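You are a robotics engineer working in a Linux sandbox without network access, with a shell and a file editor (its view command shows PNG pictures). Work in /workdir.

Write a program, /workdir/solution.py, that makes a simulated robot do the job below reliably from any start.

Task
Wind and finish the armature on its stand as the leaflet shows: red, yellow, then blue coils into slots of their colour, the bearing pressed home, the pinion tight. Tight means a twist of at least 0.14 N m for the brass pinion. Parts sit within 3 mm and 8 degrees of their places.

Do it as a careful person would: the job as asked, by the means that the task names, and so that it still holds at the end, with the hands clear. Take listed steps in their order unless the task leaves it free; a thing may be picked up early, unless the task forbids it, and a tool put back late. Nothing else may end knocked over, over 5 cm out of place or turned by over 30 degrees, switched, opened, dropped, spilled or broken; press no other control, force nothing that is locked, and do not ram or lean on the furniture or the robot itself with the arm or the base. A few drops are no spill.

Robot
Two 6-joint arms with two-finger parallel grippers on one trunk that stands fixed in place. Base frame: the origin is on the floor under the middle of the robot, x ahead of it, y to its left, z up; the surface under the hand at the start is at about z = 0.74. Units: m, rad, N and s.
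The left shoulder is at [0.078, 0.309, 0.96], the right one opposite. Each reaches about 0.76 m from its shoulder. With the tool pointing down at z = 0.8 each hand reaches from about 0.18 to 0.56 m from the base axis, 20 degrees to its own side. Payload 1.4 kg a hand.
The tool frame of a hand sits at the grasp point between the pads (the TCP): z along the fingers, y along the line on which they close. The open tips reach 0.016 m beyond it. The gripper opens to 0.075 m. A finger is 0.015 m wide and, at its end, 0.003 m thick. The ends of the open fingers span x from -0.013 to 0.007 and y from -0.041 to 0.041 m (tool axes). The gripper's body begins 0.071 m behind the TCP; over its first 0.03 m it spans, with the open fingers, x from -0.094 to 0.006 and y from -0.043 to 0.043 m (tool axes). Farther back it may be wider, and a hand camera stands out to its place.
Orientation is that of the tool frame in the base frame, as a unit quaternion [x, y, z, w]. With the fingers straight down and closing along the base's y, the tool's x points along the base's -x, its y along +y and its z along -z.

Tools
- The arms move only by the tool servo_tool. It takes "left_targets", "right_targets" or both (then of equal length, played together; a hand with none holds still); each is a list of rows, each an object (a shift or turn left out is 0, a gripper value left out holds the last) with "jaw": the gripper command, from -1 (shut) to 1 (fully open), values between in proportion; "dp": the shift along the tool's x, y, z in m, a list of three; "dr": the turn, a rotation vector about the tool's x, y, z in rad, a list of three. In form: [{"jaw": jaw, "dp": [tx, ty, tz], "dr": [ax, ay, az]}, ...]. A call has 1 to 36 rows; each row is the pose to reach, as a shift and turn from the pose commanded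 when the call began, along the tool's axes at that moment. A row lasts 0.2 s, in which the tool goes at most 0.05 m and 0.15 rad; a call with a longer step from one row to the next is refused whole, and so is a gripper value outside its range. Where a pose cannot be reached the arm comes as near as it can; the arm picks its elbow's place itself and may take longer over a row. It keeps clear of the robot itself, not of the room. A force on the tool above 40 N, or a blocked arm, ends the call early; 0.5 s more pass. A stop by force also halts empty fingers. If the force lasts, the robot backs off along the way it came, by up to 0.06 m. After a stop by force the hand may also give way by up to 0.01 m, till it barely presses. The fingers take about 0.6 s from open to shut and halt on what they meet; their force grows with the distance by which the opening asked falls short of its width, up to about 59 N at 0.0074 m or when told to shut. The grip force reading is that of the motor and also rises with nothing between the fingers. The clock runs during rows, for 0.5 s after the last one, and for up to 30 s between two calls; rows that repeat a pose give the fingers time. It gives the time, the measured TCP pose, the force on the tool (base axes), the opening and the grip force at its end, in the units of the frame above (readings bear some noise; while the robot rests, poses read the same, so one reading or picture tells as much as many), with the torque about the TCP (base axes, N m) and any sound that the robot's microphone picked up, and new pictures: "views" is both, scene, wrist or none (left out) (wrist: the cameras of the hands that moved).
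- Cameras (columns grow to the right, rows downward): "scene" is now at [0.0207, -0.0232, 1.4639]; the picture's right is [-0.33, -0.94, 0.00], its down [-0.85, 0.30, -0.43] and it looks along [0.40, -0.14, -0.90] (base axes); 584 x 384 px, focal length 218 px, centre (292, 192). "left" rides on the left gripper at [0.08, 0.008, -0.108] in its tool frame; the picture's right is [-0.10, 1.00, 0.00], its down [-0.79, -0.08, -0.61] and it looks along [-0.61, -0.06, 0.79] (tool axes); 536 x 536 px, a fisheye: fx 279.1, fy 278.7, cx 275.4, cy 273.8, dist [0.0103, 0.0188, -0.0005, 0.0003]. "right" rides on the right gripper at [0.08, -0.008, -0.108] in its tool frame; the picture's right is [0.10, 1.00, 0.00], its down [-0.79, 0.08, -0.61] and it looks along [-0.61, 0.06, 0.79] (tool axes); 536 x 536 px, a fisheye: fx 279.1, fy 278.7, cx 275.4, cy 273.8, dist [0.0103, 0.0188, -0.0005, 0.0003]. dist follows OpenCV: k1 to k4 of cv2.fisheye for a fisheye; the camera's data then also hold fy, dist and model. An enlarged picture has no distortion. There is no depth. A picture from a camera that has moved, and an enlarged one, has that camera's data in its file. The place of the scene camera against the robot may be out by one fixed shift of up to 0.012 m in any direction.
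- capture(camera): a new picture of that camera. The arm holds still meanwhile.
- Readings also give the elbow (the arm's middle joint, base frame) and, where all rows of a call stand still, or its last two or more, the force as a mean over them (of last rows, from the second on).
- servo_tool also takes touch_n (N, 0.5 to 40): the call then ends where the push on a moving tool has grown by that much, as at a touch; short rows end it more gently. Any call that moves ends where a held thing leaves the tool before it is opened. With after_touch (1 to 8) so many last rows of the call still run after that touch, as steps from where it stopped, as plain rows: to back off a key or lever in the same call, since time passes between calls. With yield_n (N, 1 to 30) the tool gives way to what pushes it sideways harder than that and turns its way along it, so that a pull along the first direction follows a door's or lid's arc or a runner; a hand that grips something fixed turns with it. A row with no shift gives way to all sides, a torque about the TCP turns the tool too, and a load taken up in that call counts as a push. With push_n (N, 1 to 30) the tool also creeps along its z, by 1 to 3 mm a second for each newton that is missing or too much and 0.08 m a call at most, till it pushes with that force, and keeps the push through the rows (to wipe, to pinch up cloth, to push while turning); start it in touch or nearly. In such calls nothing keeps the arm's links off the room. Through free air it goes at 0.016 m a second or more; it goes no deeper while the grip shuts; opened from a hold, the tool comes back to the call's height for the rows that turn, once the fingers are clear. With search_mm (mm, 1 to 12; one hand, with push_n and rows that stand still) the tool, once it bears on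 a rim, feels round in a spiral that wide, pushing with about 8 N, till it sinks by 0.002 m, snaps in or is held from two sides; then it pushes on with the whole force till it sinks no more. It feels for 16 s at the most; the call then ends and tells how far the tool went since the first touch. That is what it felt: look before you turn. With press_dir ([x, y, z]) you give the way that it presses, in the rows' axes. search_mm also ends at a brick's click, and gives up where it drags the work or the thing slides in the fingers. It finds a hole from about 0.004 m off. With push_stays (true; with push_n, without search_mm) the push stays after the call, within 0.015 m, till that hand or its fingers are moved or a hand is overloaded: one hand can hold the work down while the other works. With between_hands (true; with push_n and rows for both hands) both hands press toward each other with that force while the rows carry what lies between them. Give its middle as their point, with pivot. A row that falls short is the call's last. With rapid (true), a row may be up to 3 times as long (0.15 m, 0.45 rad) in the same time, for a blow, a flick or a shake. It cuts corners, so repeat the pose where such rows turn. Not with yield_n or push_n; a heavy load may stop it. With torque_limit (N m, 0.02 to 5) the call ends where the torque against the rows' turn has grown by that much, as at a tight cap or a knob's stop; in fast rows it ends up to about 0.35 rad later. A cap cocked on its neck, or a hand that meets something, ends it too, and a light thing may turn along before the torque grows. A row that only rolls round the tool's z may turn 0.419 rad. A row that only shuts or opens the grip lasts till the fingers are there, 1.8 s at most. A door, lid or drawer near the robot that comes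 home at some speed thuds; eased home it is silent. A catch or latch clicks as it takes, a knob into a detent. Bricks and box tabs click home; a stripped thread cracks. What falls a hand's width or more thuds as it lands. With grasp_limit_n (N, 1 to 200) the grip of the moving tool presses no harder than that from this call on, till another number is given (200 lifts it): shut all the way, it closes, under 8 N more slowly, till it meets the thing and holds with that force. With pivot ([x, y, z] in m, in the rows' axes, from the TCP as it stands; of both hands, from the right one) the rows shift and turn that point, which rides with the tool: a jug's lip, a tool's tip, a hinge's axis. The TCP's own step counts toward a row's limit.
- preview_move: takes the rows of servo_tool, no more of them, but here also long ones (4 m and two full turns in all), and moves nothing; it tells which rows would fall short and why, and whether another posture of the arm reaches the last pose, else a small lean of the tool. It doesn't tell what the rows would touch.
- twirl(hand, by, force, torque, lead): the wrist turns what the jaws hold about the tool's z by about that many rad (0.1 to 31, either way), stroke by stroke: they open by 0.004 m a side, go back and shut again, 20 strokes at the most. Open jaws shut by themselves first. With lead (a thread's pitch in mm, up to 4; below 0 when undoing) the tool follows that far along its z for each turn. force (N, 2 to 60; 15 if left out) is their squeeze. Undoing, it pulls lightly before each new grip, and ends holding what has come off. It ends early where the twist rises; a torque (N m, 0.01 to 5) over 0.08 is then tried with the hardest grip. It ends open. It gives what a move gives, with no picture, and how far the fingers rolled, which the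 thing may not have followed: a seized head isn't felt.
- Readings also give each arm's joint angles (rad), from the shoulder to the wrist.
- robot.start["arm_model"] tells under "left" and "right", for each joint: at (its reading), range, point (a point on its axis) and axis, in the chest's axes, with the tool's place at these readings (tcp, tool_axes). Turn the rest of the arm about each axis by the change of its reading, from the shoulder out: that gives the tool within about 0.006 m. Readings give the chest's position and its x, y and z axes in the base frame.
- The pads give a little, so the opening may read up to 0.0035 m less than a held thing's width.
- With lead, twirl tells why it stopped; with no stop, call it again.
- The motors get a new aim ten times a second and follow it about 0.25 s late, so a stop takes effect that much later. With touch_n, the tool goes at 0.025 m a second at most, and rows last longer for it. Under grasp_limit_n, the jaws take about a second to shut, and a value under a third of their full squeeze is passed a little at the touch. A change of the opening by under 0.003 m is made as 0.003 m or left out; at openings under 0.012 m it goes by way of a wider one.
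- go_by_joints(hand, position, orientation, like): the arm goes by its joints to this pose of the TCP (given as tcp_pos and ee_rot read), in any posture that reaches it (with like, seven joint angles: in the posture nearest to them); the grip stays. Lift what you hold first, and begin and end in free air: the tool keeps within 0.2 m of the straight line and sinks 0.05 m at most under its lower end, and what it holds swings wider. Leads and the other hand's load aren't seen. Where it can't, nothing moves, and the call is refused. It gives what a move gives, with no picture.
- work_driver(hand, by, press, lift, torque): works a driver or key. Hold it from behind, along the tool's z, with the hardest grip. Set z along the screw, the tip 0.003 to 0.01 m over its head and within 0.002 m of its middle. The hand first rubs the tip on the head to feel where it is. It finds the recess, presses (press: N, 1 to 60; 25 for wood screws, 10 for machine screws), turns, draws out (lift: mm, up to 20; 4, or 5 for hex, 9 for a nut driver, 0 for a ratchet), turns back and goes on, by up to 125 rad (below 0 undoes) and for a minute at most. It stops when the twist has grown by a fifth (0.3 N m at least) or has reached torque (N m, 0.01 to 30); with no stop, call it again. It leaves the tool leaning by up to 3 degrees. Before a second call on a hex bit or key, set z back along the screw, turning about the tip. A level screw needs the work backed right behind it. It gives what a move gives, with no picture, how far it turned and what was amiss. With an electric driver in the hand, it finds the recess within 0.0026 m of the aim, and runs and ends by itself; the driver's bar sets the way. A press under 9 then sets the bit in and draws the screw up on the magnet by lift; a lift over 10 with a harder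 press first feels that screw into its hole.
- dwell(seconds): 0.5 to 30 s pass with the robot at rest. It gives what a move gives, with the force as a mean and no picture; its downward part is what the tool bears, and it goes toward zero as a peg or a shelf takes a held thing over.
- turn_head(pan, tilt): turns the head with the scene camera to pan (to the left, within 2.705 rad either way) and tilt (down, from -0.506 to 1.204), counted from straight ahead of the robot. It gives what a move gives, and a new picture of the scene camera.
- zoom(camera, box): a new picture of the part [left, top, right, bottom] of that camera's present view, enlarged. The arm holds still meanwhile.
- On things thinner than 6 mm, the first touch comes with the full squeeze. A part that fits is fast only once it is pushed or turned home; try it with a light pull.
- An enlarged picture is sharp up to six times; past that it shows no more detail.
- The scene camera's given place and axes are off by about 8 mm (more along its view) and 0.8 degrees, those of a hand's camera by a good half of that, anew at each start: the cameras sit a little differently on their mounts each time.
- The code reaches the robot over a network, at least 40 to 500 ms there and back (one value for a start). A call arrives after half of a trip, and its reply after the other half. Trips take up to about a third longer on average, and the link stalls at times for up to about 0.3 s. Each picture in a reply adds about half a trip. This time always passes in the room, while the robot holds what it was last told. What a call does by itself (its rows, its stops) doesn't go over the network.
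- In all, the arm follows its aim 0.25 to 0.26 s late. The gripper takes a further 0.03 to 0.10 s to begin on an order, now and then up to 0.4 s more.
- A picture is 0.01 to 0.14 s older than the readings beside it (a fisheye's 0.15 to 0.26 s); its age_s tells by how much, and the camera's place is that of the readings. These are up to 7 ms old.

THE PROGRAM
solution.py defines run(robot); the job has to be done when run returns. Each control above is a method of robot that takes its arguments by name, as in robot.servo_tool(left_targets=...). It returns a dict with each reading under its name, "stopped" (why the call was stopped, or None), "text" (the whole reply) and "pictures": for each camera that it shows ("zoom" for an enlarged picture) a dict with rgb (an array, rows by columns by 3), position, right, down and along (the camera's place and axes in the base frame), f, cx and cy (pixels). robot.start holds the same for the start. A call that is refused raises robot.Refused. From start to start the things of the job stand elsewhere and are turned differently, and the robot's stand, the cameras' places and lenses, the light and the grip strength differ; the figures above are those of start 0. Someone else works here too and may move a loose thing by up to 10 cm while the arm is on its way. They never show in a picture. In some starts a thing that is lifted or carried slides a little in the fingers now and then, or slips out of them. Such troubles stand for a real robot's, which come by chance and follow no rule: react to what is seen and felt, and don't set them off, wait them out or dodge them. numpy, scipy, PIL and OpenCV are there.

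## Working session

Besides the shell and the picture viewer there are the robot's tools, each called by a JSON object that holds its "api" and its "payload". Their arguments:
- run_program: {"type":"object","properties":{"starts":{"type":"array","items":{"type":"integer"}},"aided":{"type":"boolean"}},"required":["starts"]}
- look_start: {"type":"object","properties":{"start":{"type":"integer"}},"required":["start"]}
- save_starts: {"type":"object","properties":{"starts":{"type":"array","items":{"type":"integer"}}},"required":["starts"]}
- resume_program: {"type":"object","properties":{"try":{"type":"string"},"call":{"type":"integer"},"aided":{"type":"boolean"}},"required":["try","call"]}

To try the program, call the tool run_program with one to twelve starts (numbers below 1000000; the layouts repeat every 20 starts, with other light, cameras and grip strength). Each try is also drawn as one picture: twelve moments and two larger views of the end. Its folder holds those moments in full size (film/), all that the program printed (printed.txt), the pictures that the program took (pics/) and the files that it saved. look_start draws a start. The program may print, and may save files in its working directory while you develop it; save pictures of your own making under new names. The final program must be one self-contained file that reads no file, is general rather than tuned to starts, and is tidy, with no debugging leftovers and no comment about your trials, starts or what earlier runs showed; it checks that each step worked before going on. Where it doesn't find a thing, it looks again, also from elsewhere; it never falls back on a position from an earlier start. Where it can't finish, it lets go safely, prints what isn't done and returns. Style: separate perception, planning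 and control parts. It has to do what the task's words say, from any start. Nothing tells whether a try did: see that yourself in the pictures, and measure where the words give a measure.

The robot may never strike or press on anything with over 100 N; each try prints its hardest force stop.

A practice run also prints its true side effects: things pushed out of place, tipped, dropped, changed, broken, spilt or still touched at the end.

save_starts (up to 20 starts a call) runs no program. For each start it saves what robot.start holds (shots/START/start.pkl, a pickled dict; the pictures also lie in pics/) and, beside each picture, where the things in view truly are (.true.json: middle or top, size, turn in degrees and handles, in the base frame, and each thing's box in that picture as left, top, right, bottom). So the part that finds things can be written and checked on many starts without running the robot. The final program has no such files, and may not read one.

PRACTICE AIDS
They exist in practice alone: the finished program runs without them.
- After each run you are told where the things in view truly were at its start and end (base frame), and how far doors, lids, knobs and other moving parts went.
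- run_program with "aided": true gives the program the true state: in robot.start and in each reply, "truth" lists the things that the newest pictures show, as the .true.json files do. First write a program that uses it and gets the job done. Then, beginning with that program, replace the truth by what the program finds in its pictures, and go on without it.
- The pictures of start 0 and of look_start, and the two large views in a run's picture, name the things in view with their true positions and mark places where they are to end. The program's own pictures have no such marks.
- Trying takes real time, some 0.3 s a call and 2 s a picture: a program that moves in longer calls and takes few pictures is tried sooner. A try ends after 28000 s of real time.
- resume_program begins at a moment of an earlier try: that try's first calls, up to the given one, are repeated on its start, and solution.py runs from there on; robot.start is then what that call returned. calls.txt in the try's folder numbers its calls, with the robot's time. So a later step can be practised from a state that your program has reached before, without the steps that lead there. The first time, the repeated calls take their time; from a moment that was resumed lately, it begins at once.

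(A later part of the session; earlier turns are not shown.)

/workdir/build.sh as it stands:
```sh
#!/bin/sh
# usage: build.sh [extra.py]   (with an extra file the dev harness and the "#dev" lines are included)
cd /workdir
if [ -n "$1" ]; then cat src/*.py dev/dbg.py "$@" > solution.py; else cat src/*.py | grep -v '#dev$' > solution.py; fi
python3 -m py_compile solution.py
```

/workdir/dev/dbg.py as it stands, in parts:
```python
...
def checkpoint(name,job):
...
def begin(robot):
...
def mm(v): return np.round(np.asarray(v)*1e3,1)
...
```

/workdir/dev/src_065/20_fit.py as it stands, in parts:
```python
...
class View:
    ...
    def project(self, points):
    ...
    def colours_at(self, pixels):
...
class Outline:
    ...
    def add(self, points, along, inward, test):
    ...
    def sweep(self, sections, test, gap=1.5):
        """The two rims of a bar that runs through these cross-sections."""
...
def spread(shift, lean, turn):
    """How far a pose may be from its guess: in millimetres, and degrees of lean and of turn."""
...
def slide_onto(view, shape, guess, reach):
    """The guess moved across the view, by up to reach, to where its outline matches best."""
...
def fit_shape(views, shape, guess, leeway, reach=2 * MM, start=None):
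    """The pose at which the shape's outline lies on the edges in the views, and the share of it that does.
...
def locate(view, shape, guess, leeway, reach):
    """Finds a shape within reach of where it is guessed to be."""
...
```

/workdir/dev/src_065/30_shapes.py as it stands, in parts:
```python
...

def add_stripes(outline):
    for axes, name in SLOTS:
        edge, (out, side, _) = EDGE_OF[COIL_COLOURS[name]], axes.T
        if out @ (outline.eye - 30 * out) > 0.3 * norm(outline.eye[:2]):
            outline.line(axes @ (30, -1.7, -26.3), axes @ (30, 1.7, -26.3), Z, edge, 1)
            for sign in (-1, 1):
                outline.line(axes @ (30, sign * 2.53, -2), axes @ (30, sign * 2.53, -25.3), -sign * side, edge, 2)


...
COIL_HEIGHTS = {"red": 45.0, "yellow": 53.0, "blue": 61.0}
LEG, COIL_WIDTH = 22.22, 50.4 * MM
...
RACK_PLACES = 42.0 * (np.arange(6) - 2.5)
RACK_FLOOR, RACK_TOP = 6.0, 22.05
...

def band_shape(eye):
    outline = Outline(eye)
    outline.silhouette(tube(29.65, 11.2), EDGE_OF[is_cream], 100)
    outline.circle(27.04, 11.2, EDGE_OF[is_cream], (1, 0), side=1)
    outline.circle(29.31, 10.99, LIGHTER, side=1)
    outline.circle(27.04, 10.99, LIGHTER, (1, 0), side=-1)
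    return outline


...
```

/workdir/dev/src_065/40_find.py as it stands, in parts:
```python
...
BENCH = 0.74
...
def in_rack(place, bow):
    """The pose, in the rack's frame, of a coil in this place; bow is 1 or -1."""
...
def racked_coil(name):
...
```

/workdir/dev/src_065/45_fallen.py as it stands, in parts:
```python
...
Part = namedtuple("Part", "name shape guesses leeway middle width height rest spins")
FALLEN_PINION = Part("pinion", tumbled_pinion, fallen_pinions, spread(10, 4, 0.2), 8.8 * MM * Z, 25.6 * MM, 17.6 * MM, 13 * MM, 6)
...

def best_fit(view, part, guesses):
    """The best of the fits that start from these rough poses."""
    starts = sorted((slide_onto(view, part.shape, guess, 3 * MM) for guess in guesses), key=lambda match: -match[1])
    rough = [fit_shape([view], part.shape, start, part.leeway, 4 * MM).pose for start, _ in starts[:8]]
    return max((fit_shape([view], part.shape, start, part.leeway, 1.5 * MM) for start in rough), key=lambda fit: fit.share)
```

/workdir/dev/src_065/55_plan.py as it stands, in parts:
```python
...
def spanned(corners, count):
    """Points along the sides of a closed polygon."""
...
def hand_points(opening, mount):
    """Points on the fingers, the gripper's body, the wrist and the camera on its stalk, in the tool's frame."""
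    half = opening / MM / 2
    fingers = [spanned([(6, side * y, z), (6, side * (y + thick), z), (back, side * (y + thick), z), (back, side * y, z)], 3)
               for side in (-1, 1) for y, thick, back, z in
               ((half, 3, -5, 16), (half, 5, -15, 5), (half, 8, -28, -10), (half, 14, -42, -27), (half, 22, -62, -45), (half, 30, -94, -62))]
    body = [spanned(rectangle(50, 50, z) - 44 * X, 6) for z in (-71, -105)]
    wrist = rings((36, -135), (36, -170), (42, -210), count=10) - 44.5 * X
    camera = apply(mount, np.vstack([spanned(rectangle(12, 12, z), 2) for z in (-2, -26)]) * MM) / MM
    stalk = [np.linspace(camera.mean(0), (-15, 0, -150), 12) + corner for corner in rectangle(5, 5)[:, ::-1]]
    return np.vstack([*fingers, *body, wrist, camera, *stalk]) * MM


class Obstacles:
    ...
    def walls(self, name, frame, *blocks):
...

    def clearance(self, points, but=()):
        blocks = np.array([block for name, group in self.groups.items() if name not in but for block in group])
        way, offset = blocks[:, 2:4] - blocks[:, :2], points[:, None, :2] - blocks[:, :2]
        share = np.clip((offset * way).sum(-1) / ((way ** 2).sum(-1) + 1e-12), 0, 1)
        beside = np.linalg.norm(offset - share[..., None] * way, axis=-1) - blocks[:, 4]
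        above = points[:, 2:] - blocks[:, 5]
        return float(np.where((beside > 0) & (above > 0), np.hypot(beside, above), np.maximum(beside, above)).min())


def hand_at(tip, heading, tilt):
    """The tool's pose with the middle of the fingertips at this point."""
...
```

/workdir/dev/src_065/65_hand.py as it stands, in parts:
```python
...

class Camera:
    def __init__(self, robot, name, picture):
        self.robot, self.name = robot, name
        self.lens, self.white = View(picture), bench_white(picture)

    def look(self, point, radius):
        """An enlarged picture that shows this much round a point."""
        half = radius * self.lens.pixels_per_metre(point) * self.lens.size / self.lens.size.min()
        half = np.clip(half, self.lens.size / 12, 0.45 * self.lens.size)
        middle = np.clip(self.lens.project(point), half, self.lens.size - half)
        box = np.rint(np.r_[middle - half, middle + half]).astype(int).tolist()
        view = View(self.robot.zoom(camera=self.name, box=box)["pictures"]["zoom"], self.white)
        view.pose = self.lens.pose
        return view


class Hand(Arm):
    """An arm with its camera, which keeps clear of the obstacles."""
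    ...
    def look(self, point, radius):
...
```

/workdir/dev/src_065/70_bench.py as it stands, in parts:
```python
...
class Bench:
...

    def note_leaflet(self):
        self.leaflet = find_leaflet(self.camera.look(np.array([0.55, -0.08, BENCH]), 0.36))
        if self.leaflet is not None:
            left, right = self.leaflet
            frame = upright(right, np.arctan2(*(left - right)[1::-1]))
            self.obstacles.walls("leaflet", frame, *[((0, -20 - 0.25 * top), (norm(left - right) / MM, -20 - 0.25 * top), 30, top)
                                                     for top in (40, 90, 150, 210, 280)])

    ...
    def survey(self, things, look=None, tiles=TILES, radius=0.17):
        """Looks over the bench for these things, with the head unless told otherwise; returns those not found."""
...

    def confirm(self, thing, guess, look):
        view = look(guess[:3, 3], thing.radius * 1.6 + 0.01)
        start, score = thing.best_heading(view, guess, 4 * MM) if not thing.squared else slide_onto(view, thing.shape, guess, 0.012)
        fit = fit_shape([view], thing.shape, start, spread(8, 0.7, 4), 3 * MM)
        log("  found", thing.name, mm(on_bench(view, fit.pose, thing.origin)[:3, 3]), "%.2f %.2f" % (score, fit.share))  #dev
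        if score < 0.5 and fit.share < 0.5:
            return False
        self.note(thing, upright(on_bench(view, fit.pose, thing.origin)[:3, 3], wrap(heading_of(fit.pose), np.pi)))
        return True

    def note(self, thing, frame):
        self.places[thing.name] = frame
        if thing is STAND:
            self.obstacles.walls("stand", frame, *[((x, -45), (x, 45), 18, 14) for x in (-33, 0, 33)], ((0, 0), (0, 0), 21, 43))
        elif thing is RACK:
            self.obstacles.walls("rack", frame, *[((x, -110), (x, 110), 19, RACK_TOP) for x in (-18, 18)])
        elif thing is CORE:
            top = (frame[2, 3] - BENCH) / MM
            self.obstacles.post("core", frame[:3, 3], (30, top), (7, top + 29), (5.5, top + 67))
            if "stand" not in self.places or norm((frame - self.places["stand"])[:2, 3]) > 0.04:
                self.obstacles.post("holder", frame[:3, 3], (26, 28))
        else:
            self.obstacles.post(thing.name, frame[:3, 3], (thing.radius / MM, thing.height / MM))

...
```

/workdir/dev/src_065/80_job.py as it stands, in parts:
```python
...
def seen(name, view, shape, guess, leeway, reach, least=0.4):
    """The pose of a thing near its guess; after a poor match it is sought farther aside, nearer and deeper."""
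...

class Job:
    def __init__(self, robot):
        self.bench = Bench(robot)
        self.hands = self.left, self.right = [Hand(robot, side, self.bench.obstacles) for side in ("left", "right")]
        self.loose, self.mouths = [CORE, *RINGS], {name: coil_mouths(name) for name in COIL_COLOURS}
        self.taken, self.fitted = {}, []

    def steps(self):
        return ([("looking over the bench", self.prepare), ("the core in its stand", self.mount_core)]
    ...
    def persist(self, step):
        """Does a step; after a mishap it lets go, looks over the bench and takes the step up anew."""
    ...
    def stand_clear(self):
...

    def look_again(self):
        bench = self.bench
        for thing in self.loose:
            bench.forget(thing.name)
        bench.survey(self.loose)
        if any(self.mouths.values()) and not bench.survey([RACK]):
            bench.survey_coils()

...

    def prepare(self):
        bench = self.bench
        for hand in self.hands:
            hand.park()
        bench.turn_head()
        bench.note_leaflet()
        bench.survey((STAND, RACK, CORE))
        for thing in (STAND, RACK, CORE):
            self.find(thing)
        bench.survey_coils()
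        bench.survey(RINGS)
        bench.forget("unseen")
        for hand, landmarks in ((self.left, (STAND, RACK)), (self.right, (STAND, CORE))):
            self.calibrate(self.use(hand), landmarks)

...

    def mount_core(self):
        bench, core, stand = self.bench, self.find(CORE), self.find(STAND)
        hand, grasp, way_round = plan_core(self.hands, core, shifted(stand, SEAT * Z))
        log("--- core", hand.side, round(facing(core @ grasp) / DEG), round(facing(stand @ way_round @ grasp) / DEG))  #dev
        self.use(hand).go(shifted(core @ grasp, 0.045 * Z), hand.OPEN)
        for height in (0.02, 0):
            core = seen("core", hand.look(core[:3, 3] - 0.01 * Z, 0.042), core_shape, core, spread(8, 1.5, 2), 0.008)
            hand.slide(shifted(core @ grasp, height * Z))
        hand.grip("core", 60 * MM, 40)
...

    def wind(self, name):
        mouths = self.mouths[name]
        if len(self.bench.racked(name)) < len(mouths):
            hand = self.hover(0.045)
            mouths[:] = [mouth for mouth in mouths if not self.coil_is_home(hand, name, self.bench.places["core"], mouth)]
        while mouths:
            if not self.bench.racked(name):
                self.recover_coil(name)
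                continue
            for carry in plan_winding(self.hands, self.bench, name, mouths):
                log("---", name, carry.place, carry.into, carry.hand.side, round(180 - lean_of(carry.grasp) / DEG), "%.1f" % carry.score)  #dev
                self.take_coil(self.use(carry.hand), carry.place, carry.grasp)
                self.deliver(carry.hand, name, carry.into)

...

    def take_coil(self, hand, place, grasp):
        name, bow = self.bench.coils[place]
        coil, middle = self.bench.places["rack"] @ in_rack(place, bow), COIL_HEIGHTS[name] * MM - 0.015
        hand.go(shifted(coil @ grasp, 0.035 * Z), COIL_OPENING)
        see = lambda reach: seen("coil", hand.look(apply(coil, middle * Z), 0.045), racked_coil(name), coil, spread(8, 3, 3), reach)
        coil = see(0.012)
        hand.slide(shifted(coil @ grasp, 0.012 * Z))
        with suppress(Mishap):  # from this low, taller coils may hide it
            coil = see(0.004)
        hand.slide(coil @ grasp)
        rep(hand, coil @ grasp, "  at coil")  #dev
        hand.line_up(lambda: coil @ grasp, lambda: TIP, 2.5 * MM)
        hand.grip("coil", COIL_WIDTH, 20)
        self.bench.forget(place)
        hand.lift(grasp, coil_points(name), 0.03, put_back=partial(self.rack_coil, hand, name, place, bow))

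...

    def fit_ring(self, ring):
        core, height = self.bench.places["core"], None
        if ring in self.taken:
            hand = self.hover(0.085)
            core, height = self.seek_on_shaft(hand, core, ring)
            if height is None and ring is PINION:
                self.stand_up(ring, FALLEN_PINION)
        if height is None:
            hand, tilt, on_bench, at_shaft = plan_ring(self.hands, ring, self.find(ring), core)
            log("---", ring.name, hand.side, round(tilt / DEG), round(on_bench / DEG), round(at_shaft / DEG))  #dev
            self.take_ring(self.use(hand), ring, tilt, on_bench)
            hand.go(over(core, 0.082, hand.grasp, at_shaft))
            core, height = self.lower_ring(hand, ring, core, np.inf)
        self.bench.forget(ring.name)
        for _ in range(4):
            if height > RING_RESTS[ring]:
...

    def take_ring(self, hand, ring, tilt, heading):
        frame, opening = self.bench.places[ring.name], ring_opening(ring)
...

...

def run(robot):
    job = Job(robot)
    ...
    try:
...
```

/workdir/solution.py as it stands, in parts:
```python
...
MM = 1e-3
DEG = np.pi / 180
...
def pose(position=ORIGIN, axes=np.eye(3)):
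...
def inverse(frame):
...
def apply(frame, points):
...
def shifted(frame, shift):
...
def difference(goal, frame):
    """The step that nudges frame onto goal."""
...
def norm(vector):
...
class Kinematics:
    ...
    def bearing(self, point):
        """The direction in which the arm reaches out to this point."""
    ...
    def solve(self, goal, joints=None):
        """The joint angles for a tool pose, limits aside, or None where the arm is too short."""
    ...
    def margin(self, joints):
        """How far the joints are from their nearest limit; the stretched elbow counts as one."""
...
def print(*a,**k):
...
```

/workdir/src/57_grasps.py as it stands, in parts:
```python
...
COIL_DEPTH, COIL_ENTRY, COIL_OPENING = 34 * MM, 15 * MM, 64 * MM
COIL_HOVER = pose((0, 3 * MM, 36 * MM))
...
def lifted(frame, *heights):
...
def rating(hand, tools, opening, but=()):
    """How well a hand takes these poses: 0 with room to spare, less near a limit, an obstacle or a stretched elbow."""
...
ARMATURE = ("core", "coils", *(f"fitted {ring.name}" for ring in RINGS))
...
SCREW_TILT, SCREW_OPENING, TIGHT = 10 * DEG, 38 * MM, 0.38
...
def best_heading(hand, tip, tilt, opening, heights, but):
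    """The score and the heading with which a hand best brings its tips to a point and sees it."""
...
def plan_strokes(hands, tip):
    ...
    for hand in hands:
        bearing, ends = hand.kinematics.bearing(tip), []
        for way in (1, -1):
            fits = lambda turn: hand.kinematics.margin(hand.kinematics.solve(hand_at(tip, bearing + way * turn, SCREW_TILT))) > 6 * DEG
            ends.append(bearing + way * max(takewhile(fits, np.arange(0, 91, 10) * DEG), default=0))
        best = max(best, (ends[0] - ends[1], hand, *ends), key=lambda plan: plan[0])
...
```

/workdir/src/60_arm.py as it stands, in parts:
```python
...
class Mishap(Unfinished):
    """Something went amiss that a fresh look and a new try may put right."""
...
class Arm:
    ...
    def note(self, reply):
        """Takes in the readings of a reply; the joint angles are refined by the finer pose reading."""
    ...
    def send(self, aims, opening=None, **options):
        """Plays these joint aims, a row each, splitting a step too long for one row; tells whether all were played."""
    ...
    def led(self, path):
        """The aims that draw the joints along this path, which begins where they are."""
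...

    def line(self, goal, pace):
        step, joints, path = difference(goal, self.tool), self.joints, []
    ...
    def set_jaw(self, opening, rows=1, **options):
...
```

```bash
cd /workdir && ./build.sh && awk 'length>128 {print FILENAME":"FNR": "$0}' src/*.py | grep -v '#dev$' | cut -c5-; python3 - <<'E'
import ast
t=ast.parse(open('/workdir/solution.py').read())
print([ (f.name,f.end_lineno-f.lineno) for f in ast.walk(t) if isinstance(f,(ast.FunctionDef,ast.ClassDef)) and not ast.get_docstring(f) and f.end_lineno-f.lineno>5])
E
```

```text
20_fit.py:301:     rough = [fit_shape([view], shape, guess, leeway, 6 * MM, start).pose for start, _ in sorted(starts, key=lambda match: -match[1])[:4]]
30_shapes.py:43:         inner = [(x, side * (half + y), z) for x, y, z in ((-4, -0.2, 13), (-15.4, 0.2, 5), (-24.2, 0.7, -5), (-41.9, 1.8, -27))]
30_shapes.py:131:         bars = [bar_section(leg + height * Z, wide, 2.99, 1.78, 0.9, np.cross(Z, wide)) for height in (max(low, 3.9), head - 7.05)]
30_shapes.py:217:             outline.line(10.77 * out + 1.53 * side * across + top, 12.76 * out + 0.87 * side * across + top, -side * across, edge, 0.8)
40_find.py:98:             sleeve = np.array([(x, RACK_PLACES[place], RACK_FLOOR + COIL_HEIGHTS[name] - z) for x in range(-8, 9, 2) for z in (0.5, 2, 3.5)])
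40_find.py:99:             if any(tint(view.colours_at(view.project(apply(rack, (sleeve + y * Y) * MM)))).mean() > 0.4 for y in range(-12, 13, 2)):
40_find.py:102:                     scores[name, bow] = max(locate(view, racked_coil(name), guess, spread(1.5, 3, 2), 3 * MM).share for guess in leans)
45_fallen.py:53: FALLEN_PINION = Part("pinion", tumbled_pinion, fallen_pinions, spread(10, 4, 0.2), 8.8 * MM * Z, 25.6 * MM, 17.6 * MM, 13 * MM, 6)
45_fallen.py:55:                            max(height - 28, 25) * MM * Z, COIL_WIDTH, height * MM, 4 * MM, 1) for name, height in COIL_HEIGHTS.items()}
55_plan.py:19:                ((half, 3, -5, 16), (half, 5, -15, 5), (half, 8, -28, -10), (half, 14, -42, -27), (half, 22, -62, -45), (half, 30, -94, -62))]
55_plan.py:37:         self.groups[name] = [np.r_[apply(frame, np.r_[a, 0] * MM)[:2], apply(frame, np.r_[b, 0] * MM)[:2], radius * MM, BENCH + top * MM]
57_grasps.py:59:                     score = rating(hand, lifted(core @ grasp, 0, 0.06) + lifted(goal @ grasp, 0, 0.055), hand.OPEN, ("core",)) - cost
57_grasps.py:84:             return rating(hand, [mouth @ grasp, shifted(mouth @ COIL_HOVER @ grasp, 0.005 * Z)], COIL_OPENING, (*gone, *ARMATURE))
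57_grasps.py:87:         return rating(hand, lifted(bench.places["rack"] @ in_rack(*station) @ grasp, 0, 0.02, 0.055), COIL_OPENING, (*gone, "rack"))
57_grasps.py:184:             fits = lambda turn: hand.kinematics.margin(hand.kinematics.solve(hand_at(tip, bearing + way * turn, SCREW_TILT))) > 6 * DEG
60_arm.py:203:                 joints[free] += np.linalg.lstsq(jacobian[:, free] * weights[:, None], difference(goal, tool) * weights, rcond=None)[0]
65_hand.py:40:         fit = max((fit_shape([view], shape, self.tool, spread(8, 0.6, 0.6), 4 * MM, start) for start in starts), key=lambda fit: fit.share)
70_bench.py:23:             self.obstacles.walls("leaflet", frame, *[((0, -20 - 0.25 * top), (norm(left - right) / MM, -20 - 0.25 * top), 30, top)
70_bench.py:48:         start, score = thing.best_heading(view, guess, 4 * MM) if not thing.squared else slide_onto(view, thing.shape, guess, 0.012)
80_job.py:101:             if bench.survey([thing]) and all(bench.survey([thing], hand.look, [tile[:2]], 0.13) for hand, tile in self.sweep(0.5 * X)):
80_job.py:272:         see = lambda reach: seen("coil", hand.look(apply(coil, middle * Z), 0.045), racked_coil(name), coil, spread(8, 3, 3), reach)
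80_job.py:309:         coil = locate(view, partial(coil_shape, name, COIL_DEPTH / MM), core @ mouth @ pose(-COIL_DEPTH * Z), spread((1, 1, 8), 2, 2), 0.006)
[('add_stripes', 6), ('band_shape', 6), ('fan_shape', 6), ('bearing_shape', 8), ('pinion_shape', 12), ('Camera', 13), ('Job', 460), ('run', 10), ('__init__', 8), ('project', 7), ('ray', 8), ('__init__', 13), ('__init__', 7), ('clearance', 6), ('ease', 7), ('extend', 7), ('__init__', 6), ('line', 6), ('note_leaflet', 6), ('confirm', 7), ('note', 12), ('look_again', 6), ('prepare', 13), ('mount_core', 30), ('wind', 11), ('take_coil', 13), ('fit_ring', 27), ('take_ring', 14), ('sight', 6)]
```

```bash
cd /workdir && cp -r src dev/src_067 && python3 - <<'E'
def sub(path,old,new):
    path='src/'+path; s=open(path).read(); assert s.count(old)==1,(path,old,s.count(old)); open(path,'w').write(s.replace(old,new))
def doc(path,head,text):
    ind=' '*(len(head)-len(head.lstrip())+4); sub(path,head+'\n',head+'\n'+ind+'"""'+text+'"""\n')
sub('20_fit.py','''    rough = [fit_shape([view], shape, guess, leeway, 6 * MM, start).pose for start, _ in sorted(starts, key=lambda match: -match[1])[:4]]
''','''    starts.sort(key=lambda match: -match[1])
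    rough = [fit_shape([view], shape, guess, leeway, 6 * MM, start).pose for start, _ in starts[:4]]
''')
sub('30_shapes.py','''inner = [(x, side * (half + y), z) for x, y, z in ((-4''','''inner = [(x, side * (half + y), z)
                 for x, y, z in ((-4''')
sub('30_shapes.py','np.cross(Z, wide)) for height in (max(low','np.cross(Z, wide))\n                for height in (max(low')
sub('30_shapes.py','''            outline.line(10.77 * out + 1.53 * side * across + top, 12.76 * out + 0.87 * side * across + top, -side * across, edge, 0.8)
''','''            root, end = 10.77 * out + 1.53 * side * across, 12.76 * out + 0.87 * side * across
            outline.line(root + top, end + top, -side * across, edge, 0.8)
''')
sub('40_find.py','''            sleeve = np.array([(x, RACK_PLACES[place], RACK_FLOOR + COIL_HEIGHTS[name] - z) for x in range(-8, 9, 2) for z in (0.5, 2, 3.5)])
            if any(tint(view.colours_at(view.project(apply(rack, (sleeve + y * Y) * MM)))).mean() > 0.4 for y in range(-12, 13, 2)):
''','''            top = RACK_FLOOR + COIL_HEIGHTS[name]
            sleeve = np.array([(x, RACK_PLACES[place], top - z) for x in range(-8, 9, 2) for z in (0.5, 2, 3.5)])
            pixels = (view.project(apply(rack, (sleeve + y * Y) * MM)) for y in range(-12, 13, 2))
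            if any(tint(view.colours_at(spots)).mean() > 0.4 for spots in pixels):
''')
sub('40_find.py','''                    scores[name, bow] = max(locate(view, racked_coil(name), guess, spread(1.5, 3, 2), 3 * MM).share for guess in leans)
''','''                    fits = [locate(view, racked_coil(name), guess, spread(1.5, 3, 2), 3 * MM) for guess in leans]
                    scores[name, bow] = max(fit.share for fit in fits)
''')
s=open('src/45_fallen.py').read(); i=s.index('FALLEN_PINION ='); j=s.index('def best_fit')
open('src/45_fallen.py','w').write(s[:i]+'''FALLEN_PINION = Part("pinion", tumbled_pinion, fallen_pinions, spread(10, 4, 0.2), middle=8.8 * MM * Z,
                     width=25.6 * MM, height=17.6 * MM, rest=13 * MM, spins=6)
FALLEN_COILS = {name: Part(f"{name} coil", partial(coil_shape, name, 0), partial(fallen_coils, name), spread(10, 10, 10),
                           middle=max(height - 28, 25) * MM * Z, width=COIL_WIDTH, height=height * MM, rest=4 * MM, spins=1)
                for name, height in COIL_HEIGHTS.items()}


'''+s[j:])
sub('55_plan.py','''    fingers = [spanned([(6, side * y, z), (6, side * (y + thick), z), (back, side * (y + thick), z), (back, side * y, z)], 3)
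               for side in (-1, 1) for y, thick, back, z in
               ((half, 3, -5, 16), (half, 5, -15, 5), (half, 8, -28, -10), (half, 14, -42, -27), (half, 22, -62, -45), (half, 30, -94, -62))]
''','''    sections = (3, -5, 16), (5, -15, 5), (8, -28, -10), (14, -42, -27), (22, -62, -45), (30, -94, -62)
    fingers = [spanned([(6, half, z), (6, half + thick, z), (back, half + thick, z), (back, half, z)], 3) * (1, side, 1)
               for side in (-1, 1) for thick, back, z in sections]
''')
sub('55_plan.py','''        self.groups[name] = [np.r_[apply(frame, np.r_[a, 0] * MM)[:2], apply(frame, np.r_[b, 0] * MM)[:2], radius * MM, BENCH + top * MM]
                             for a, b, radius, top in blocks]
''','''        place = lambda end: apply(frame, np.r_[end, 0] * MM)[:2]
        self.groups[name] = [np.r_[place(a), place(b), radius * MM, BENCH + top * MM] for a, b, radius, top in blocks]
''')
G='57_grasps.py'
sub(G,'''                    score = rating(hand, lifted(core @ grasp, 0, 0.06) + lifted(goal @ grasp, 0, 0.055), hand.OPEN, ("core",)) - cost
''','''                    tools = lifted(core @ grasp, 0, 0.06) + lifted(goal @ grasp, 0, 0.055)
                    score = rating(hand, tools, hand.OPEN, ("core",)) - cost
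''')
sub(G,'''            return rating(hand, [mouth @ grasp, shifted(mouth @ COIL_HOVER @ grasp, 0.005 * Z)], COIL_OPENING, (*gone, *ARMATURE))
''','''            tools = [mouth @ grasp, shifted(mouth @ COIL_HOVER @ grasp, 0.005 * Z)]
            return rating(hand, tools, COIL_OPENING, (*gone, *ARMATURE))
''')
sub(G,'''        return rating(hand, lifted(bench.places["rack"] @ in_rack(*station) @ grasp, 0, 0.02, 0.055), COIL_OPENING, (*gone, "rack"))
''','''        tools = lifted(bench.places["rack"] @ in_rack(*station) @ grasp, 0, 0.02, 0.055)
        return rating(hand, tools, COIL_OPENING, (*gone, "rack"))
''')
sub(G,'''        bearing, ends = hand.kinematics.bearing(tip), []
        for way in (1, -1):
            fits = lambda turn: hand.kinematics.margin(hand.kinematics.solve(hand_at(tip, bearing + way * turn, SCREW_TILT))) > 6 * DEG
''','''        arm, bearing, ends = hand.kinematics, hand.kinematics.bearing(tip), []
        for way in (1, -1):
            fits = lambda turn: arm.margin(arm.solve(hand_at(tip, bearing + way * turn, SCREW_TILT))) > 6 * DEG
''')
sub('60_arm.py','''                joints[free] += np.linalg.lstsq(jacobian[:, free] * weights[:, None], difference(goal, tool) * weights, rcond=None)[0]
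''','''                miss = difference(goal, tool) * weights
                joints[free] += np.linalg.lstsq(jacobian[:, free] * weights[:, None], miss, rcond=None)[0]
''')
sub('65_hand.py','''        fit = max((fit_shape([view], shape, self.tool, spread(8, 0.6, 0.6), 4 * MM, start) for start in starts), key=lambda fit: fit.share)
''','''        fits = [fit_shape([view], shape, self.tool, spread(8, 0.6, 0.6), 4 * MM, start) for start in starts]
        fit = max(fits, key=lambda fit: fit.share)
''')
B='70_bench.py'
sub(B,'''            self.obstacles.walls("leaflet", frame, *[((0, -20 - 0.25 * top), (norm(left - right) / MM, -20 - 0.25 * top), 30, top)
                                                     for top in (40, 90, 150, 210, 280)])
''','''            steps = [(-20 - 0.25 * top, top) for top in (40, 90, 150, 210, 280)]
            self.obstacles.walls("leaflet", frame, *[((0, y), (norm(left - right) / MM, y), 30, top) for y, top in steps])
''')
sub(B,'''        start, score = thing.best_heading(view, guess, 4 * MM) if not thing.squared else slide_onto(view, thing.shape, guess, 0.012)
''','''        start, score = slide_onto(view, thing.shape, guess, 0.012) if thing.squared else thing.best_heading(view, guess, 4 * MM)
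''')
J='80_job.py'
sub(J,'''            if bench.survey([thing]) and all(bench.survey([thing], hand.look, [tile[:2]], 0.13) for hand, tile in self.sweep(0.5 * X)):
''','''            missed = (bench.survey([thing], hand.look, [tile[:2]], 0.13) for hand, tile in self.sweep(0.5 * X))
            if bench.survey([thing]) and all(missed):
''')
sub(J,'''        see = lambda reach: seen("coil", hand.look(apply(coil, middle * Z), 0.045), racked_coil(name), coil, spread(8, 3, 3), reach)
''','''        look = lambda: hand.look(apply(coil, middle * Z), 0.045)
        see = lambda reach: seen("coil", look(), racked_coil(name), coil, spread(8, 3, 3), reach)
''')
sub(J,'''        coil = locate(view, partial(coil_shape, name, COIL_DEPTH / MM), core @ mouth @ pose(-COIL_DEPTH * Z), spread((1, 1, 8), 2, 2), 0.006)
        off = difference(inverse(core @ mouth) @ coil.pose, pose(-COIL_DEPTH * Z))
''','''        shape, home = partial(coil_shape, name, COIL_DEPTH / MM), pose(-COIL_DEPTH * Z)
        coil = locate(view, shape, core @ mouth @ home, spread((1, 1, 8), 2, 2), 0.006)
        off = difference(inverse(core @ mouth) @ coil.pose, home)
''')
doc('30_shapes.py','def add_stripes(outline):','Adds the coloured stripes that run down the core\'s side from its slots.')
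doc('30_shapes.py','def band_shape(eye):','Origin, as for all the rings, in the middle of its underside.')
doc('65_hand.py','class Camera:','One of the robot\'s cameras, with the colour cast that it has.'); sub('65_hand.py','that it has."""\n','that it has."""\n\n')
doc(J,'class Job:','The steps of the leaflet, each with its checks, and what is done after a mishap.'); sub(J,'after a mishap."""\n','after a mishap."""\n\n')
doc(J,'def run(robot):','Does the steps in their order; where one cannot be done, it says what is left. The hands end clear.')
doc('55_plan.py','    def clearance(self, points, but=()):','How near these points come to any block, but for those of some groups; below zero inside one.')
doc('60_arm.py','    def line(self, goal, pace):','The joint path that takes the tool straight to a pose.')
doc(B,'    def note_leaflet(self):','Notes the leaflet, which leans back, as an obstacle; its pictures must not be taken for the things.')
doc(B,'    def confirm(self, thing, guess, look):','Takes a closer look at a sighting and notes the thing if it is there.')
doc(B,'    def note(self, thing, frame):','Records where a thing stands, also as an obstacle.')
doc(J,'    def look_again(self):','Finds anew all that is still loose, since it may have been moved.')
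doc(J,'    def prepare(self):','Finds the things with the head, and shows each hand where they are.')
doc(J,'    def mount_core(self):','Moves the core from its holder into the stand\'s socket.')
doc(J,'    def wind(self, name):','Puts both coils of a colour into their slots.')
doc(J,'    def take_coil(self, hand, place, grasp):','Draws the coil in this place out of the rack.')
doc(J,'    def fit_ring(self, ring):','Brings a ring down the shaft to its seat; after a mishap it first looks where the ring has got to.')
doc(J,'    def take_ring(self, hand, ring, tilt, heading):','Picks a ring up from the bench and learns how it lies in the fingers.')
E
./build.sh && python3 dev/unused.py && python3 - <<'E'
import importlib.util,numpy as np
def load(p,n):
    s=importlib.util.spec_from_file_location(n,p); m=importlib.util.module_from_spec(s); s.loader.exec_module(m); return m
a=load('/workdir/solution.py','a'); b=load('/workdir/dev/solution_065.py','b')
m=a.pose((0.08,0.008,-0.1)); print(np.abs(a.hand_points(0.05,m)-b.hand_points(0.05,m)).max())
e=np.array([0.05,0.08,0.1])
for f in ('pinion_shape',): print(np.abs(np.vstack(getattr(a,f)(e).rows)-np.vstack(getattr(b,f)(e).rows)).max())
print(a.FALLEN_PINION[4:],b.FALLEN_PINION[4:],a.FALLEN_COILS['blue'][4:],b.FALLEN_COILS['blue'][4:])
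E
```

```text
unused ['_']
undefined []
sight {'hidden'}
lines 2289 longest [128, 128, 128, 128, 128] over 130: 0
0.0
0.0
(array([0.    , 0.    , 0.0088]), 0.0256, 0.0176, 0.013000000000000001, 6) (array([0.    , 0.    , 0.0088]), 0.0256, 0.0176, 0.013000000000000001, 6) (array([0.   , 0.   , 0.033]), 0.0504, 0.061, 0.004, 1) (array([0.   , 0.   , 0.033]), 0.0504, 0.061, 0.004, 1)
```

```bash
cd /workdir && cat > dev/e44.py <<'E'
_lift=Hand.lift; DONE=set(); CUR=[None]; RNG=[None]
def lift(s,grasp,load,height,weight=0.0,put_back=None):
    if CUR[0] in DONE: return _lift(s,grasp,load,height,weight,put_back)
    DONE.add(CUR[0]); h=RNG[0].uniform(0.025,0.045) if weight else RNG[0].uniform(0.025,0.05)
    s.grasp,s.load,s.weight=grasp,load,weight
    path=np.array([s.joints,*s.line(shifted(s.tool,h*Z),0.008)]); aims=s.led(path); s.send(aims)
    s.weight=0; s.set_jaw(s.width+6*MM,2); s.grasp=s.put_back=None
    print('DROPPED',CUR[0],mm(h)); raise Mishap('dropped')
Hand.lift=lift
def run(robot):
    job=Job(begin(robot)); RNG[0]=np.random.default_rng(int(abs(robot.start['left_tcp_pos'][0])*1e4))
    steps=job.steps(); job.mouths={n:[] for n in job.mouths}
    for name,step in steps[:2]+steps[5:]:
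        CUR[0]=name
        try: job.persist(step); checkpoint(name.split()[-1],job)
        except Exception as e:
            print('FAILED',name,e); job.stand_clear()
            if 'core' in name: break
    job.stand_clear()
E
./build.sh dev/e44.py
```

```text
(no output)
```

{"api": "run_program", "payload": {"starts": [21,22,23,24,25,26]}}

```text
start 21: the program ran to its end; ended at 219 s after 114 calls; force stops 0; side effects: none; picture: runs/068_start21/film.png
truly, at the start (base frame, m): unwound core middle [0.53, -0.26, 0.828], turned -70.0 degrees; red sleeved coil middle [0.495, 0.038, 0.768], turned 0.0 degrees; red sleeved coil middle [0.495, 0.08, 0.768], turned 0.0 degrees; yellow sleeved coil middle [0.495, 0.122, 0.772], turned 0.0 degrees; yellow sleeved coil middle [0.495, 0.164, 0.772], turned 0.0 degrees; blue sleeved coil middle [0.495, 0.206, 0.776], turned 0.0 degrees; blue sleeved coil middle [0.495, 0.248, 0.776], turned 0.0 degrees; binding band middle [0.519, -0.423, 0.746], turned -88.0 degrees; shaft collar middle [0.339, -0.116, 0.744], turned -93.0 degrees; cooling fan middle [0.434, -0.284, 0.745], turned -73.0 degrees; ball bearing middle [0.455, -0.438, 0.744], turned -68.0 degrees; brass pinion middle [0.386, -0.361, 0.749], turned -103.0 degrees; leaflet middle [0.711, -0.161, 0.873], turned -90.0 degrees
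truly, at the end (base frame, m): unwound core middle [0.601, -0.244, 0.771], turned -78.0 degrees; red sleeved coil middle [0.495, 0.038, 0.768], turned 0.0 degrees; red sleeved coil middle [0.495, 0.08, 0.768], turned 0.0 degrees; yellow sleeved coil middle [0.495, 0.122, 0.772], turned 0.0 degrees; yellow sleeved coil middle [0.495, 0.164, 0.772], turned 0.0 degrees; blue sleeved coil middle [0.495, 0.206, 0.776], turned 0.0 degrees; blue sleeved coil middle [0.495, 0.248, 0.776], turned 0.0 degrees; binding band middle [0.519, -0.423, 0.746], turned -88.0 degrees; shaft collar middle [0.339, -0.116, 0.744], turned -93.0 degrees; cooling fan middle [0.434, -0.284, 0.745], turned -73.0 degrees; ball bearing middle [0.455, -0.438, 0.744], turned -68.0 degrees; brass pinion middle [0.386, -0.361, 0.749], turned -103.0 degrees
[41] DROPPED the core in its stand 38.4
[41] trying again: dropped
[110] FAILED the core in its stand the core is nowhere to be seen

start 22: the program ran to its end; ended at 1668 s after 1194 calls; force stops 0; side effects: none; picture: runs/068_start22/film.png
truly, at the start (base frame, m): unwound core middle [0.53, -0.26, 0.828], turned -70.0 degrees; red sleeved coil middle [0.495, 0.038, 0.768], turned 0.0 degrees; red sleeved coil middle [0.495, 0.08, 0.768], turned 0.0 degrees; yellow sleeved coil middle [0.495, 0.122, 0.772], turned 0.0 degrees; yellow sleeved coil middle [0.495, 0.164, 0.772], turned 0.0 degrees; blue sleeved coil middle [0.495, 0.206, 0.776], turned 0.0 degrees; blue sleeved coil middle [0.495, 0.248, 0.776], turned 0.0 degrees; binding band middle [0.468, -0.395, 0.746], turned -109.0 degrees; shaft collar middle [0.317, -0.109, 0.744], turned -81.0 degrees; cooling fan middle [0.339, -0.214, 0.745],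 turned -113.0 degrees; ball bearing middle [0.368, -0.319, 0.744], turned -78.0 degrees; brass pinion middle [0.559, -0.455, 0.749], turned -74.0 degrees
truly, at the end (base frame, m): unwound core middle [0.455, -0.1, 0.833], turned -92.0 degrees; red sleeved coil middle [0.495, 0.038, 0.768], turned 0.0 degrees; red sleeved coil middle [0.495, 0.08, 0.768], turned 0.0 degrees; yellow sleeved coil middle [0.495, 0.122, 0.772], turned 0.0 degrees; yellow sleeved coil middle [0.495, 0.164, 0.772], turned 0.0 degrees; blue sleeved coil middle [0.495, 0.206, 0.776], turned 0.0 degrees; blue sleeved coil middle [0.495, 0.248, 0.776], turned 0.0 degrees; binding band middle [0.456, -0.101, 0.852], turned -83.0 degrees; shaft collar middle [0.318, -0.108, 0.744], turned -81.0 degrees; cooling fan middle [0.454, -0.1, 0.879], turned -104.0 degrees; ball bearing middle [0.454, -0.1, 0.897], turned -52.0 degrees; brass pinion middle [0.454, -0.1, 0.91], turned -80.0 degrees
[37] DROPPED the core in its stand 26.9
[37] trying again: dropped
[81] trying again: the band is not seen where it should be
[100] DROPPED the band 41.4
[100] trying again: dropped
[154] DROPPED the collar 43.7
[154] trying again: dropped
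[183] DROPPED the fan 31.3
[183] trying again: dropped
[245] DROPPED the bearing 29.7
[245] trying again: dropped
[286]    [286] heard snap
[305] DROPPED the pinion 29.1
[305] trying again: dropped
[900]    [900] heard thud
[904] trying again: the pinion is not seen on the shaft

start 23: the program ran to its end; ended at 938 s after 510 calls; force stops 0; side effects: none; picture: runs/068_start23/film.png
truly, at the start (base frame, m): unwound core middle [0.53, -0.26, 0.828], turned -70.0 degrees; red sleeved coil middle [0.495, 0.038, 0.768], turned 0.0 degrees; red sleeved coil middle [0.495, 0.08, 0.768], turned 0.0 degrees; yellow sleeved coil middle [0.495, 0.122, 0.772], turned 0.0 degrees; yellow sleeved coil middle [0.495, 0.164, 0.772], turned 0.0 degrees; blue sleeved coil middle [0.495, 0.206, 0.776], turned 0.0 degrees; blue sleeved coil middle [0.495, 0.248, 0.776], turned 0.0 degrees; binding band middle [0.549, -0.379, 0.746], turned -127.0 degrees; shaft collar middle [0.322, -0.123, 0.744], turned -88.0 degrees; cooling fan middle [0.375, -0.262, 0.745], turned -71.0 degrees; ball bearing middle [0.364, -0.346, 0.744], turned -111.0 degrees; brass pinion middle [0.625, -0.439, 0.749], turned -65.0 degrees; leaflet middle [0.749, -0.047, 0.873], turned -101.0 degrees
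truly, at the end (base frame, m): unwound core middle [0.456, -0.1, 0.833], turned -92.0 degrees; red sleeved coil middle [0.495, 0.038, 0.768], turned 0.0 degrees; red sleeved coil middle [0.495, 0.08, 0.768], turned 0.0 degrees; yellow sleeved coil middle [0.495, 0.122, 0.772], turned 0.0 degrees; yellow sleeved coil middle [0.495, 0.164, 0.772], turned 0.0 degrees; blue sleeved coil middle [0.495, 0.206, 0.776], turned 0.0 degrees; blue sleeved coil middle [0.495, 0.248, 0.776], turned 0.0 degrees; binding band middle [0.458, -0.099, 0.852], turned -85.0 degrees; shaft collar middle [0.325, -0.122, 0.744], turned -87.0 degrees; cooling fan middle [0.456, -0.1, 0.879], turned -53.0 degrees; ball bearing middle [0.456, -0.1, 0.897], turned -77.0 degrees; brass pinion middle [0.456, -0.1, 0.91], turned -26.0 degrees
[36] DROPPED the core in its stand 29.5
[36] trying again: dropped
[86] trying again: the band is not seen where it should be
[105] DROPPED the band 44.7
[105] trying again: dropped
[154] DROPPED the collar 29.8
[154] trying again: dropped
[183] DROPPED the fan 46.9
[183] trying again: dropped
[271] DROPPED the bearing 38.2
[271] trying again: dropped
[321]    [321] heard snap
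[338] DROPPED the pinion 39.8
[338] trying again: dropped

start 24: the program ran to its end; ended at 222 s after 108 calls; force stops 0; side effects: none; picture: runs/068_start24/film.png
truly, at the start (base frame, m): unwound core middle [0.53, -0.26, 0.828], turned -70.0 degrees; red sleeved coil middle [0.495, 0.038, 0.768], turned 0.0 degrees; red sleeved coil middle [0.495, 0.08, 0.768], turned 0.0 degrees; yellow sleeved coil middle [0.495, 0.122, 0.772], turned 0.0 degrees; yellow sleeved coil middle [0.495, 0.164, 0.772], turned 0.0 degrees; blue sleeved coil middle [0.495, 0.206, 0.776], turned 0.0 degrees; blue sleeved coil middle [0.495, 0.248, 0.776], turned 0.0 degrees; binding band middle [0.541, -0.409, 0.746], turned -100.0 degrees; shaft collar middle [0.538, -0.157, 0.744], turned -71.0 degrees; cooling fan middle [0.43, -0.308, 0.745], turned -55.0 degrees; ball bearing middle [0.393, -0.427, 0.744], turned -59.0 degrees; brass pinion middle [0.404, -0.488, 0.749], turned -106.0 degrees
truly, at the end (base frame, m): unwound core middle [0.602, -0.253, 0.771], turned -86.0 degrees; red sleeved coil middle [0.495, 0.038, 0.768], turned 0.0 degrees; red sleeved coil middle [0.495, 0.08, 0.768], turned 0.0 degrees; yellow sleeved coil middle [0.495, 0.122, 0.772], turned 0.0 degrees; yellow sleeved coil middle [0.495, 0.164, 0.772], turned 0.0 degrees; blue sleeved coil middle [0.495, 0.206, 0.776], turned 0.0 degrees; blue sleeved coil middle [0.495, 0.248, 0.776], turned 0.0 degrees; binding band middle [0.541, -0.409, 0.746], turned -100.0 degrees; shaft collar middle [0.538, -0.157, 0.744], turned -71.0 degrees; cooling fan middle [0.43, -0.308, 0.745], turned -55.0 degrees; ball bearing middle [0.393, -0.427, 0.744], turned -59.0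 degrees; brass pinion middle [0.404, -0.488, 0.749], turned -106.0 degrees
[35] DROPPED the core in its stand 35.1
[35] trying again: dropped
[104] FAILED the core in its stand the core is nowhere to be seen

start 25: the program ran to its end; ended at 220 s after 109 calls; force stops 0; side effects: none; picture: runs/068_start25/film.png
truly, at the start (base frame, m): unwound core middle [0.53, -0.26, 0.828], turned -70.0 degrees; red sleeved coil middle [0.495, 0.038, 0.768], turned 0.0 degrees; red sleeved coil middle [0.495, 0.08, 0.768], turned 0.0 degrees; yellow sleeved coil middle [0.495, 0.122, 0.772], turned 0.0 degrees; yellow sleeved coil middle [0.495, 0.164, 0.772], turned 0.0 degrees; blue sleeved coil middle [0.495, 0.206, 0.776], turned 0.0 degrees; blue sleeved coil middle [0.495, 0.248, 0.776], turned 0.0 degrees; binding band middle [0.515, -0.349, 0.746], turned -82.0 degrees; shaft collar middle [0.564, -0.095, 0.744], turned -79.0 degrees; cooling fan middle [0.346, -0.284, 0.745], turned -125.0 degrees; ball bearing middle [0.494, -0.441, 0.744], turned -101.0 degrees; brass pinion middle [0.637, -0.397, 0.749], turned -63.0 degrees
truly, at the end (base frame, m): unwound core middle [0.602, -0.253, 0.771], turned -85.0 degrees; red sleeved coil middle [0.495, 0.038, 0.768], turned 0.0 degrees; red sleeved coil middle [0.495, 0.08, 0.768], turned 0.0 degrees; yellow sleeved coil middle [0.495, 0.122, 0.772], turned 0.0 degrees; yellow sleeved coil middle [0.495, 0.164, 0.772], turned 0.0 degrees; blue sleeved coil middle [0.495, 0.206, 0.776], turned 0.0 degrees; blue sleeved coil middle [0.495, 0.248, 0.776], turned 0.0 degrees; binding band middle [0.515, -0.349, 0.746], turned -82.0 degrees; shaft collar middle [0.564, -0.095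, 0.744], turned -79.0 degrees; cooling fan middle [0.346, -0.284, 0.745], turned -125.0 degrees; ball bearing middle [0.494, -0.441, 0.744], turned -101.0 degrees; brass pinion middle [0.637, -0.397, 0.749], turned -63.0 degrees
[36] DROPPED the core in its stand 33.0
[36] trying again: dropped
[105] FAILED the core in its stand the core is nowhere to be seen

start 26: the program ran to its end; ended at 1019 s after 473 calls; force stops 0; side effects: none; picture: runs/068_start26/film.png
truly, at the start (base frame, m): unwound core middle [0.53, -0.26, 0.828], turned -70.0 degrees; red sleeved coil middle [0.495, 0.038, 0.768], turned 0.0 degrees; red sleeved coil middle [0.495, 0.08, 0.768], turned 0.0 degrees; yellow sleeved coil middle [0.495, 0.122, 0.772], turned 0.0 degrees; yellow sleeved coil middle [0.495, 0.164, 0.772], turned 0.0 degrees; blue sleeved coil middle [0.495, 0.206, 0.776], turned 0.0 degrees; blue sleeved coil middle [0.495, 0.248, 0.776], turned 0.0 degrees; binding band middle [0.599, -0.396, 0.746], turned -108.0 degrees; shaft collar middle [0.41, -0.208, 0.744], turned -62.0 degrees; cooling fan middle [0.422, -0.284, 0.745], turned -93.0 degrees; ball bearing middle [0.487, -0.417, 0.744], turned -91.0 degrees; brass pinion middle [0.427, -0.394, 0.749], turned -96.0 degrees
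truly, at the end (base frame, m): unwound core middle [0.455, -0.1, 0.833], turned -92.0 degrees; red sleeved coil middle [0.495, 0.038, 0.768], turned 0.0 degrees; red sleeved coil middle [0.495, 0.08, 0.768], turned 0.0 degrees; yellow sleeved coil middle [0.495, 0.122, 0.772], turned 0.0 degrees; yellow sleeved coil middle [0.495, 0.164, 0.772], turned 0.0 degrees; blue sleeved coil middle [0.495, 0.206, 0.776], turned 0.0 degrees; blue sleeved coil middle [0.495, 0.248, 0.776], turned 0.0 degrees; binding band middle [0.456, -0.101, 0.852], turned -72.0 degrees; shaft collar middle [0.411, -0.208, 0.744], turned -63.0 degrees; cooling fan middle [0.455, -0.1, 0.879], turned -70.0 degrees; ball bearing middle [0.455, -0.1, 0.897], turned -51.0 degrees; brass pinion middle [0.455, -0.1, 0.91], turned 34.0 degrees
[36] DROPPED the core in its stand 28.7
[36] trying again: dropped
[79] trying again: the band is not seen where it should be
[99] DROPPED the band 35.3
[99] trying again: dropped
[147] DROPPED the collar 44.8
[147] trying again: dropped
[175] DROPPED the fan 49.1
[175] trying again: dropped
[236] DROPPED the bearing 36.2
[236] trying again: dropped
[295]    [295] heard snap
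[312] DROPPED the pinion 46.0
[312] trying again: dropped
```

```bash
cd /workdir && for s in 22 23 26; do echo "== $s"; sed -n '/DROPPED the collar/,/checkpoint collar/p' runs/068_start$s/log.txt | cut -c1-110 | grep -v "found [bfp]"; done; grep "found band\|ring at" runs/068_start23/log.txt | head -6; sed -n '/DROPPED the pinion/,/trying again: the pinion/p' runs/068_start22/log.txt | grep -v "twist\|in hand\|tip off" | cut -c1-100 | sed -n '1,22p;$p'
```

```text
== 22
[154] DROPPED the collar 43.7
[154] trying again: dropped
[164]   found collar [ 314.  -105.1  740. ] 0.93 0.93
[167]   on shaft 0.32 [-2.6 -1.5 25.9] core [-1.6  0.9  0.3] [ 0.   0.4 -0.1]
[169]   on shaft 0.10 [-0.1 -1.  41.4] core [-1.7  0.9  0.3] [ 0.   0.4 -0.1]
[171]   on shaft 0.07 [-1.7  1.2 56.8] core [-1.7  0.9  0.4] [ 0.1  0.4 -0.1]
[173]   on shaft 0.32 [-2.6 -1.5 25.9] core [-1.6  1.   0.1] [ 0.   0.4 -0.1]
[174] == checkpoint collar call 174
== 23
[154] DROPPED the collar 29.8
[154] trying again: dropped
[164]   found collar [ 315.9 -135.5  740. ] 0.95 0.93
[167]   on shaft 0.33 [-2.4 -1.6 25.6] core [-0.9  2.1  0.2] [-0.   0.1  0. ]
[169]   on shaft 0.12 [ 1.5  1.7 37.8] core [-1.   2.   0.3] [-0.   0.1 -0. ]
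[171]   on shaft 0.07 [-1.6  1.2 56.8] core [-1.   1.9  0.1] [-0.1  0.1  0. ]
[173]   on shaft 0.34 [-2.2 -1.5 25.3] core [-1.1  1.9  0.1] [-0.   0.1 -0. ]
[174] == checkpoint collar call 174
== 26
[147] DROPPED the collar 44.8
[147] trying again: dropped
[153]   found collar [ 417.  -197.8  740. ] 0.94 0.95
[159]   on shaft 0.32 [-2.6 -1.6 25.9] core [ 0.8  1.4 -0.3] [ 0.1  0.3 -0.1]
[161]   on shaft 0.12 [ 0.2 -0.8 41. ] core [ 0.8  1.4 -0.2] [ 0.1  0.3 -0.1]
[163]   on shaft 0.06 [-2.   1.  58.5] core [ 0.8  1.4 -0. ] [ 0.1  0.3 -0.1]
[165]   on shaft 0.33 [-2.7 -1.7 26. ] core [ 0.9  1.4 -0.3] [ 0.1  0.3 -0.1]
[166] == checkpoint collar call 166
[12]   found band [ 536.8 -392.9  740. ] 0.86 0.93
[43]   found band [ 536.9 -392.9  740. ] 0.85 0.93
[92]   found band [ 480.8 -436.4  740. ] 0.79 0.89
[99]   ring at [ 481.8 -434.5  740.4] 0.6
[101]   ring at [ 481.7 -434.6  740.4] 0.5
[111]   found band [ 480.6 -436.4  740. ] 0.79 0.90
[305] DROPPED the pinion 29.1
[305] trying again: dropped
[311]   found pinion [ 542.2 -403.4  740. ] 0.75 0.66
[314]   on shaft 0.07 [-0.9  0.8 57.3] core [-2.1  1.8  0.5] [0.2 0.2 0. ]
[316]   on shaft 0.08 [ 2.   0.1 72.8] core [-2.1  1.8  0.4] [0.2 0.2 0. ]
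[320]   fallen? 0.54 [ 549.5 -411.   744.3] [-0.08  0.01  1.  ] [1.   0.   0.08]
[323]   fallen? 0.50 [ 545.2 -410.8  748.4] [-0.02  0.02  1.  ] [1.   0.   0.02]
[324]   fallen? 0.19 [ 511.  -271.2  754. ] [0.47 0.87 0.14] [-0.88  0.48 -0.  ]
[329]   fallen? 0.58 [ 549.5 -412.6  737.9] [ 0.19 -0.04  0.98] [ 0.98  0.   -0.19]
[330]   fallen? 0.20 [ 495.7 -276.7  759.3] [-0.64 -0.76  0.1 ] [ 0.77 -0.64  0.01]
[333]   fallen? 0.26 [ 723.6 -196.7  758.7] [ 0.84 -0.55 -0.01] [ 0.55  0.84 -0.  ]
[340]   fallen? 0.33 [566.9 -43.  744.5] [-0.02 -0.03 -1.  ] [ 1.   -0.   -0.02]
[345]   fallen? 0.32 [807.5  -7.4 738.6] [-0.44 -0.9   0.05] [ 0.9  -0.44 -0.  ]
[345]   fallen? 0.35 [731.7  27.6 744.7] [ 0.65  0.76 -0.04] [-0.76  0.65  0.  ]
[346]   fallen? 0.30 [803.3  -8.7 742.7] [-0.46 -0.89 -0.05] [ 0.89 -0.46  0.  ]
[346]   fallen? 0.32 [729.9  22.7 747.6] [ 0.95  0.3  -0.04] [-0.3   0.95  0.  ]
[363] --- pinion right 20 -13 27
[366]   ring at [ 549.4 -410.9  735.4] 0.5
[368]   ring at [ 549.3 -410.9  735.1] 0.4
[369]   at ring [ 0.2 -0.6  1.1] [-0.1 -0.3 -0.1] dq [  0.5  -4.9   2.1 -10.1   6.8   7.6] F [ 2.3 -
[379]   on core [ 0.5 -0.7 71.2] tip 0.1 gap 4.6 miss [-0.1  0.9  0. ] lean [ 0.33 -0.1 ]
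[388]   on core [ 0.4 -0.  71.5] tip 0.1 gap 4.9 miss [-0.1  0.3  0. ] lean [ 0.47 -0.15]
[904] trying again: the pinion is not seen on the shaft
```

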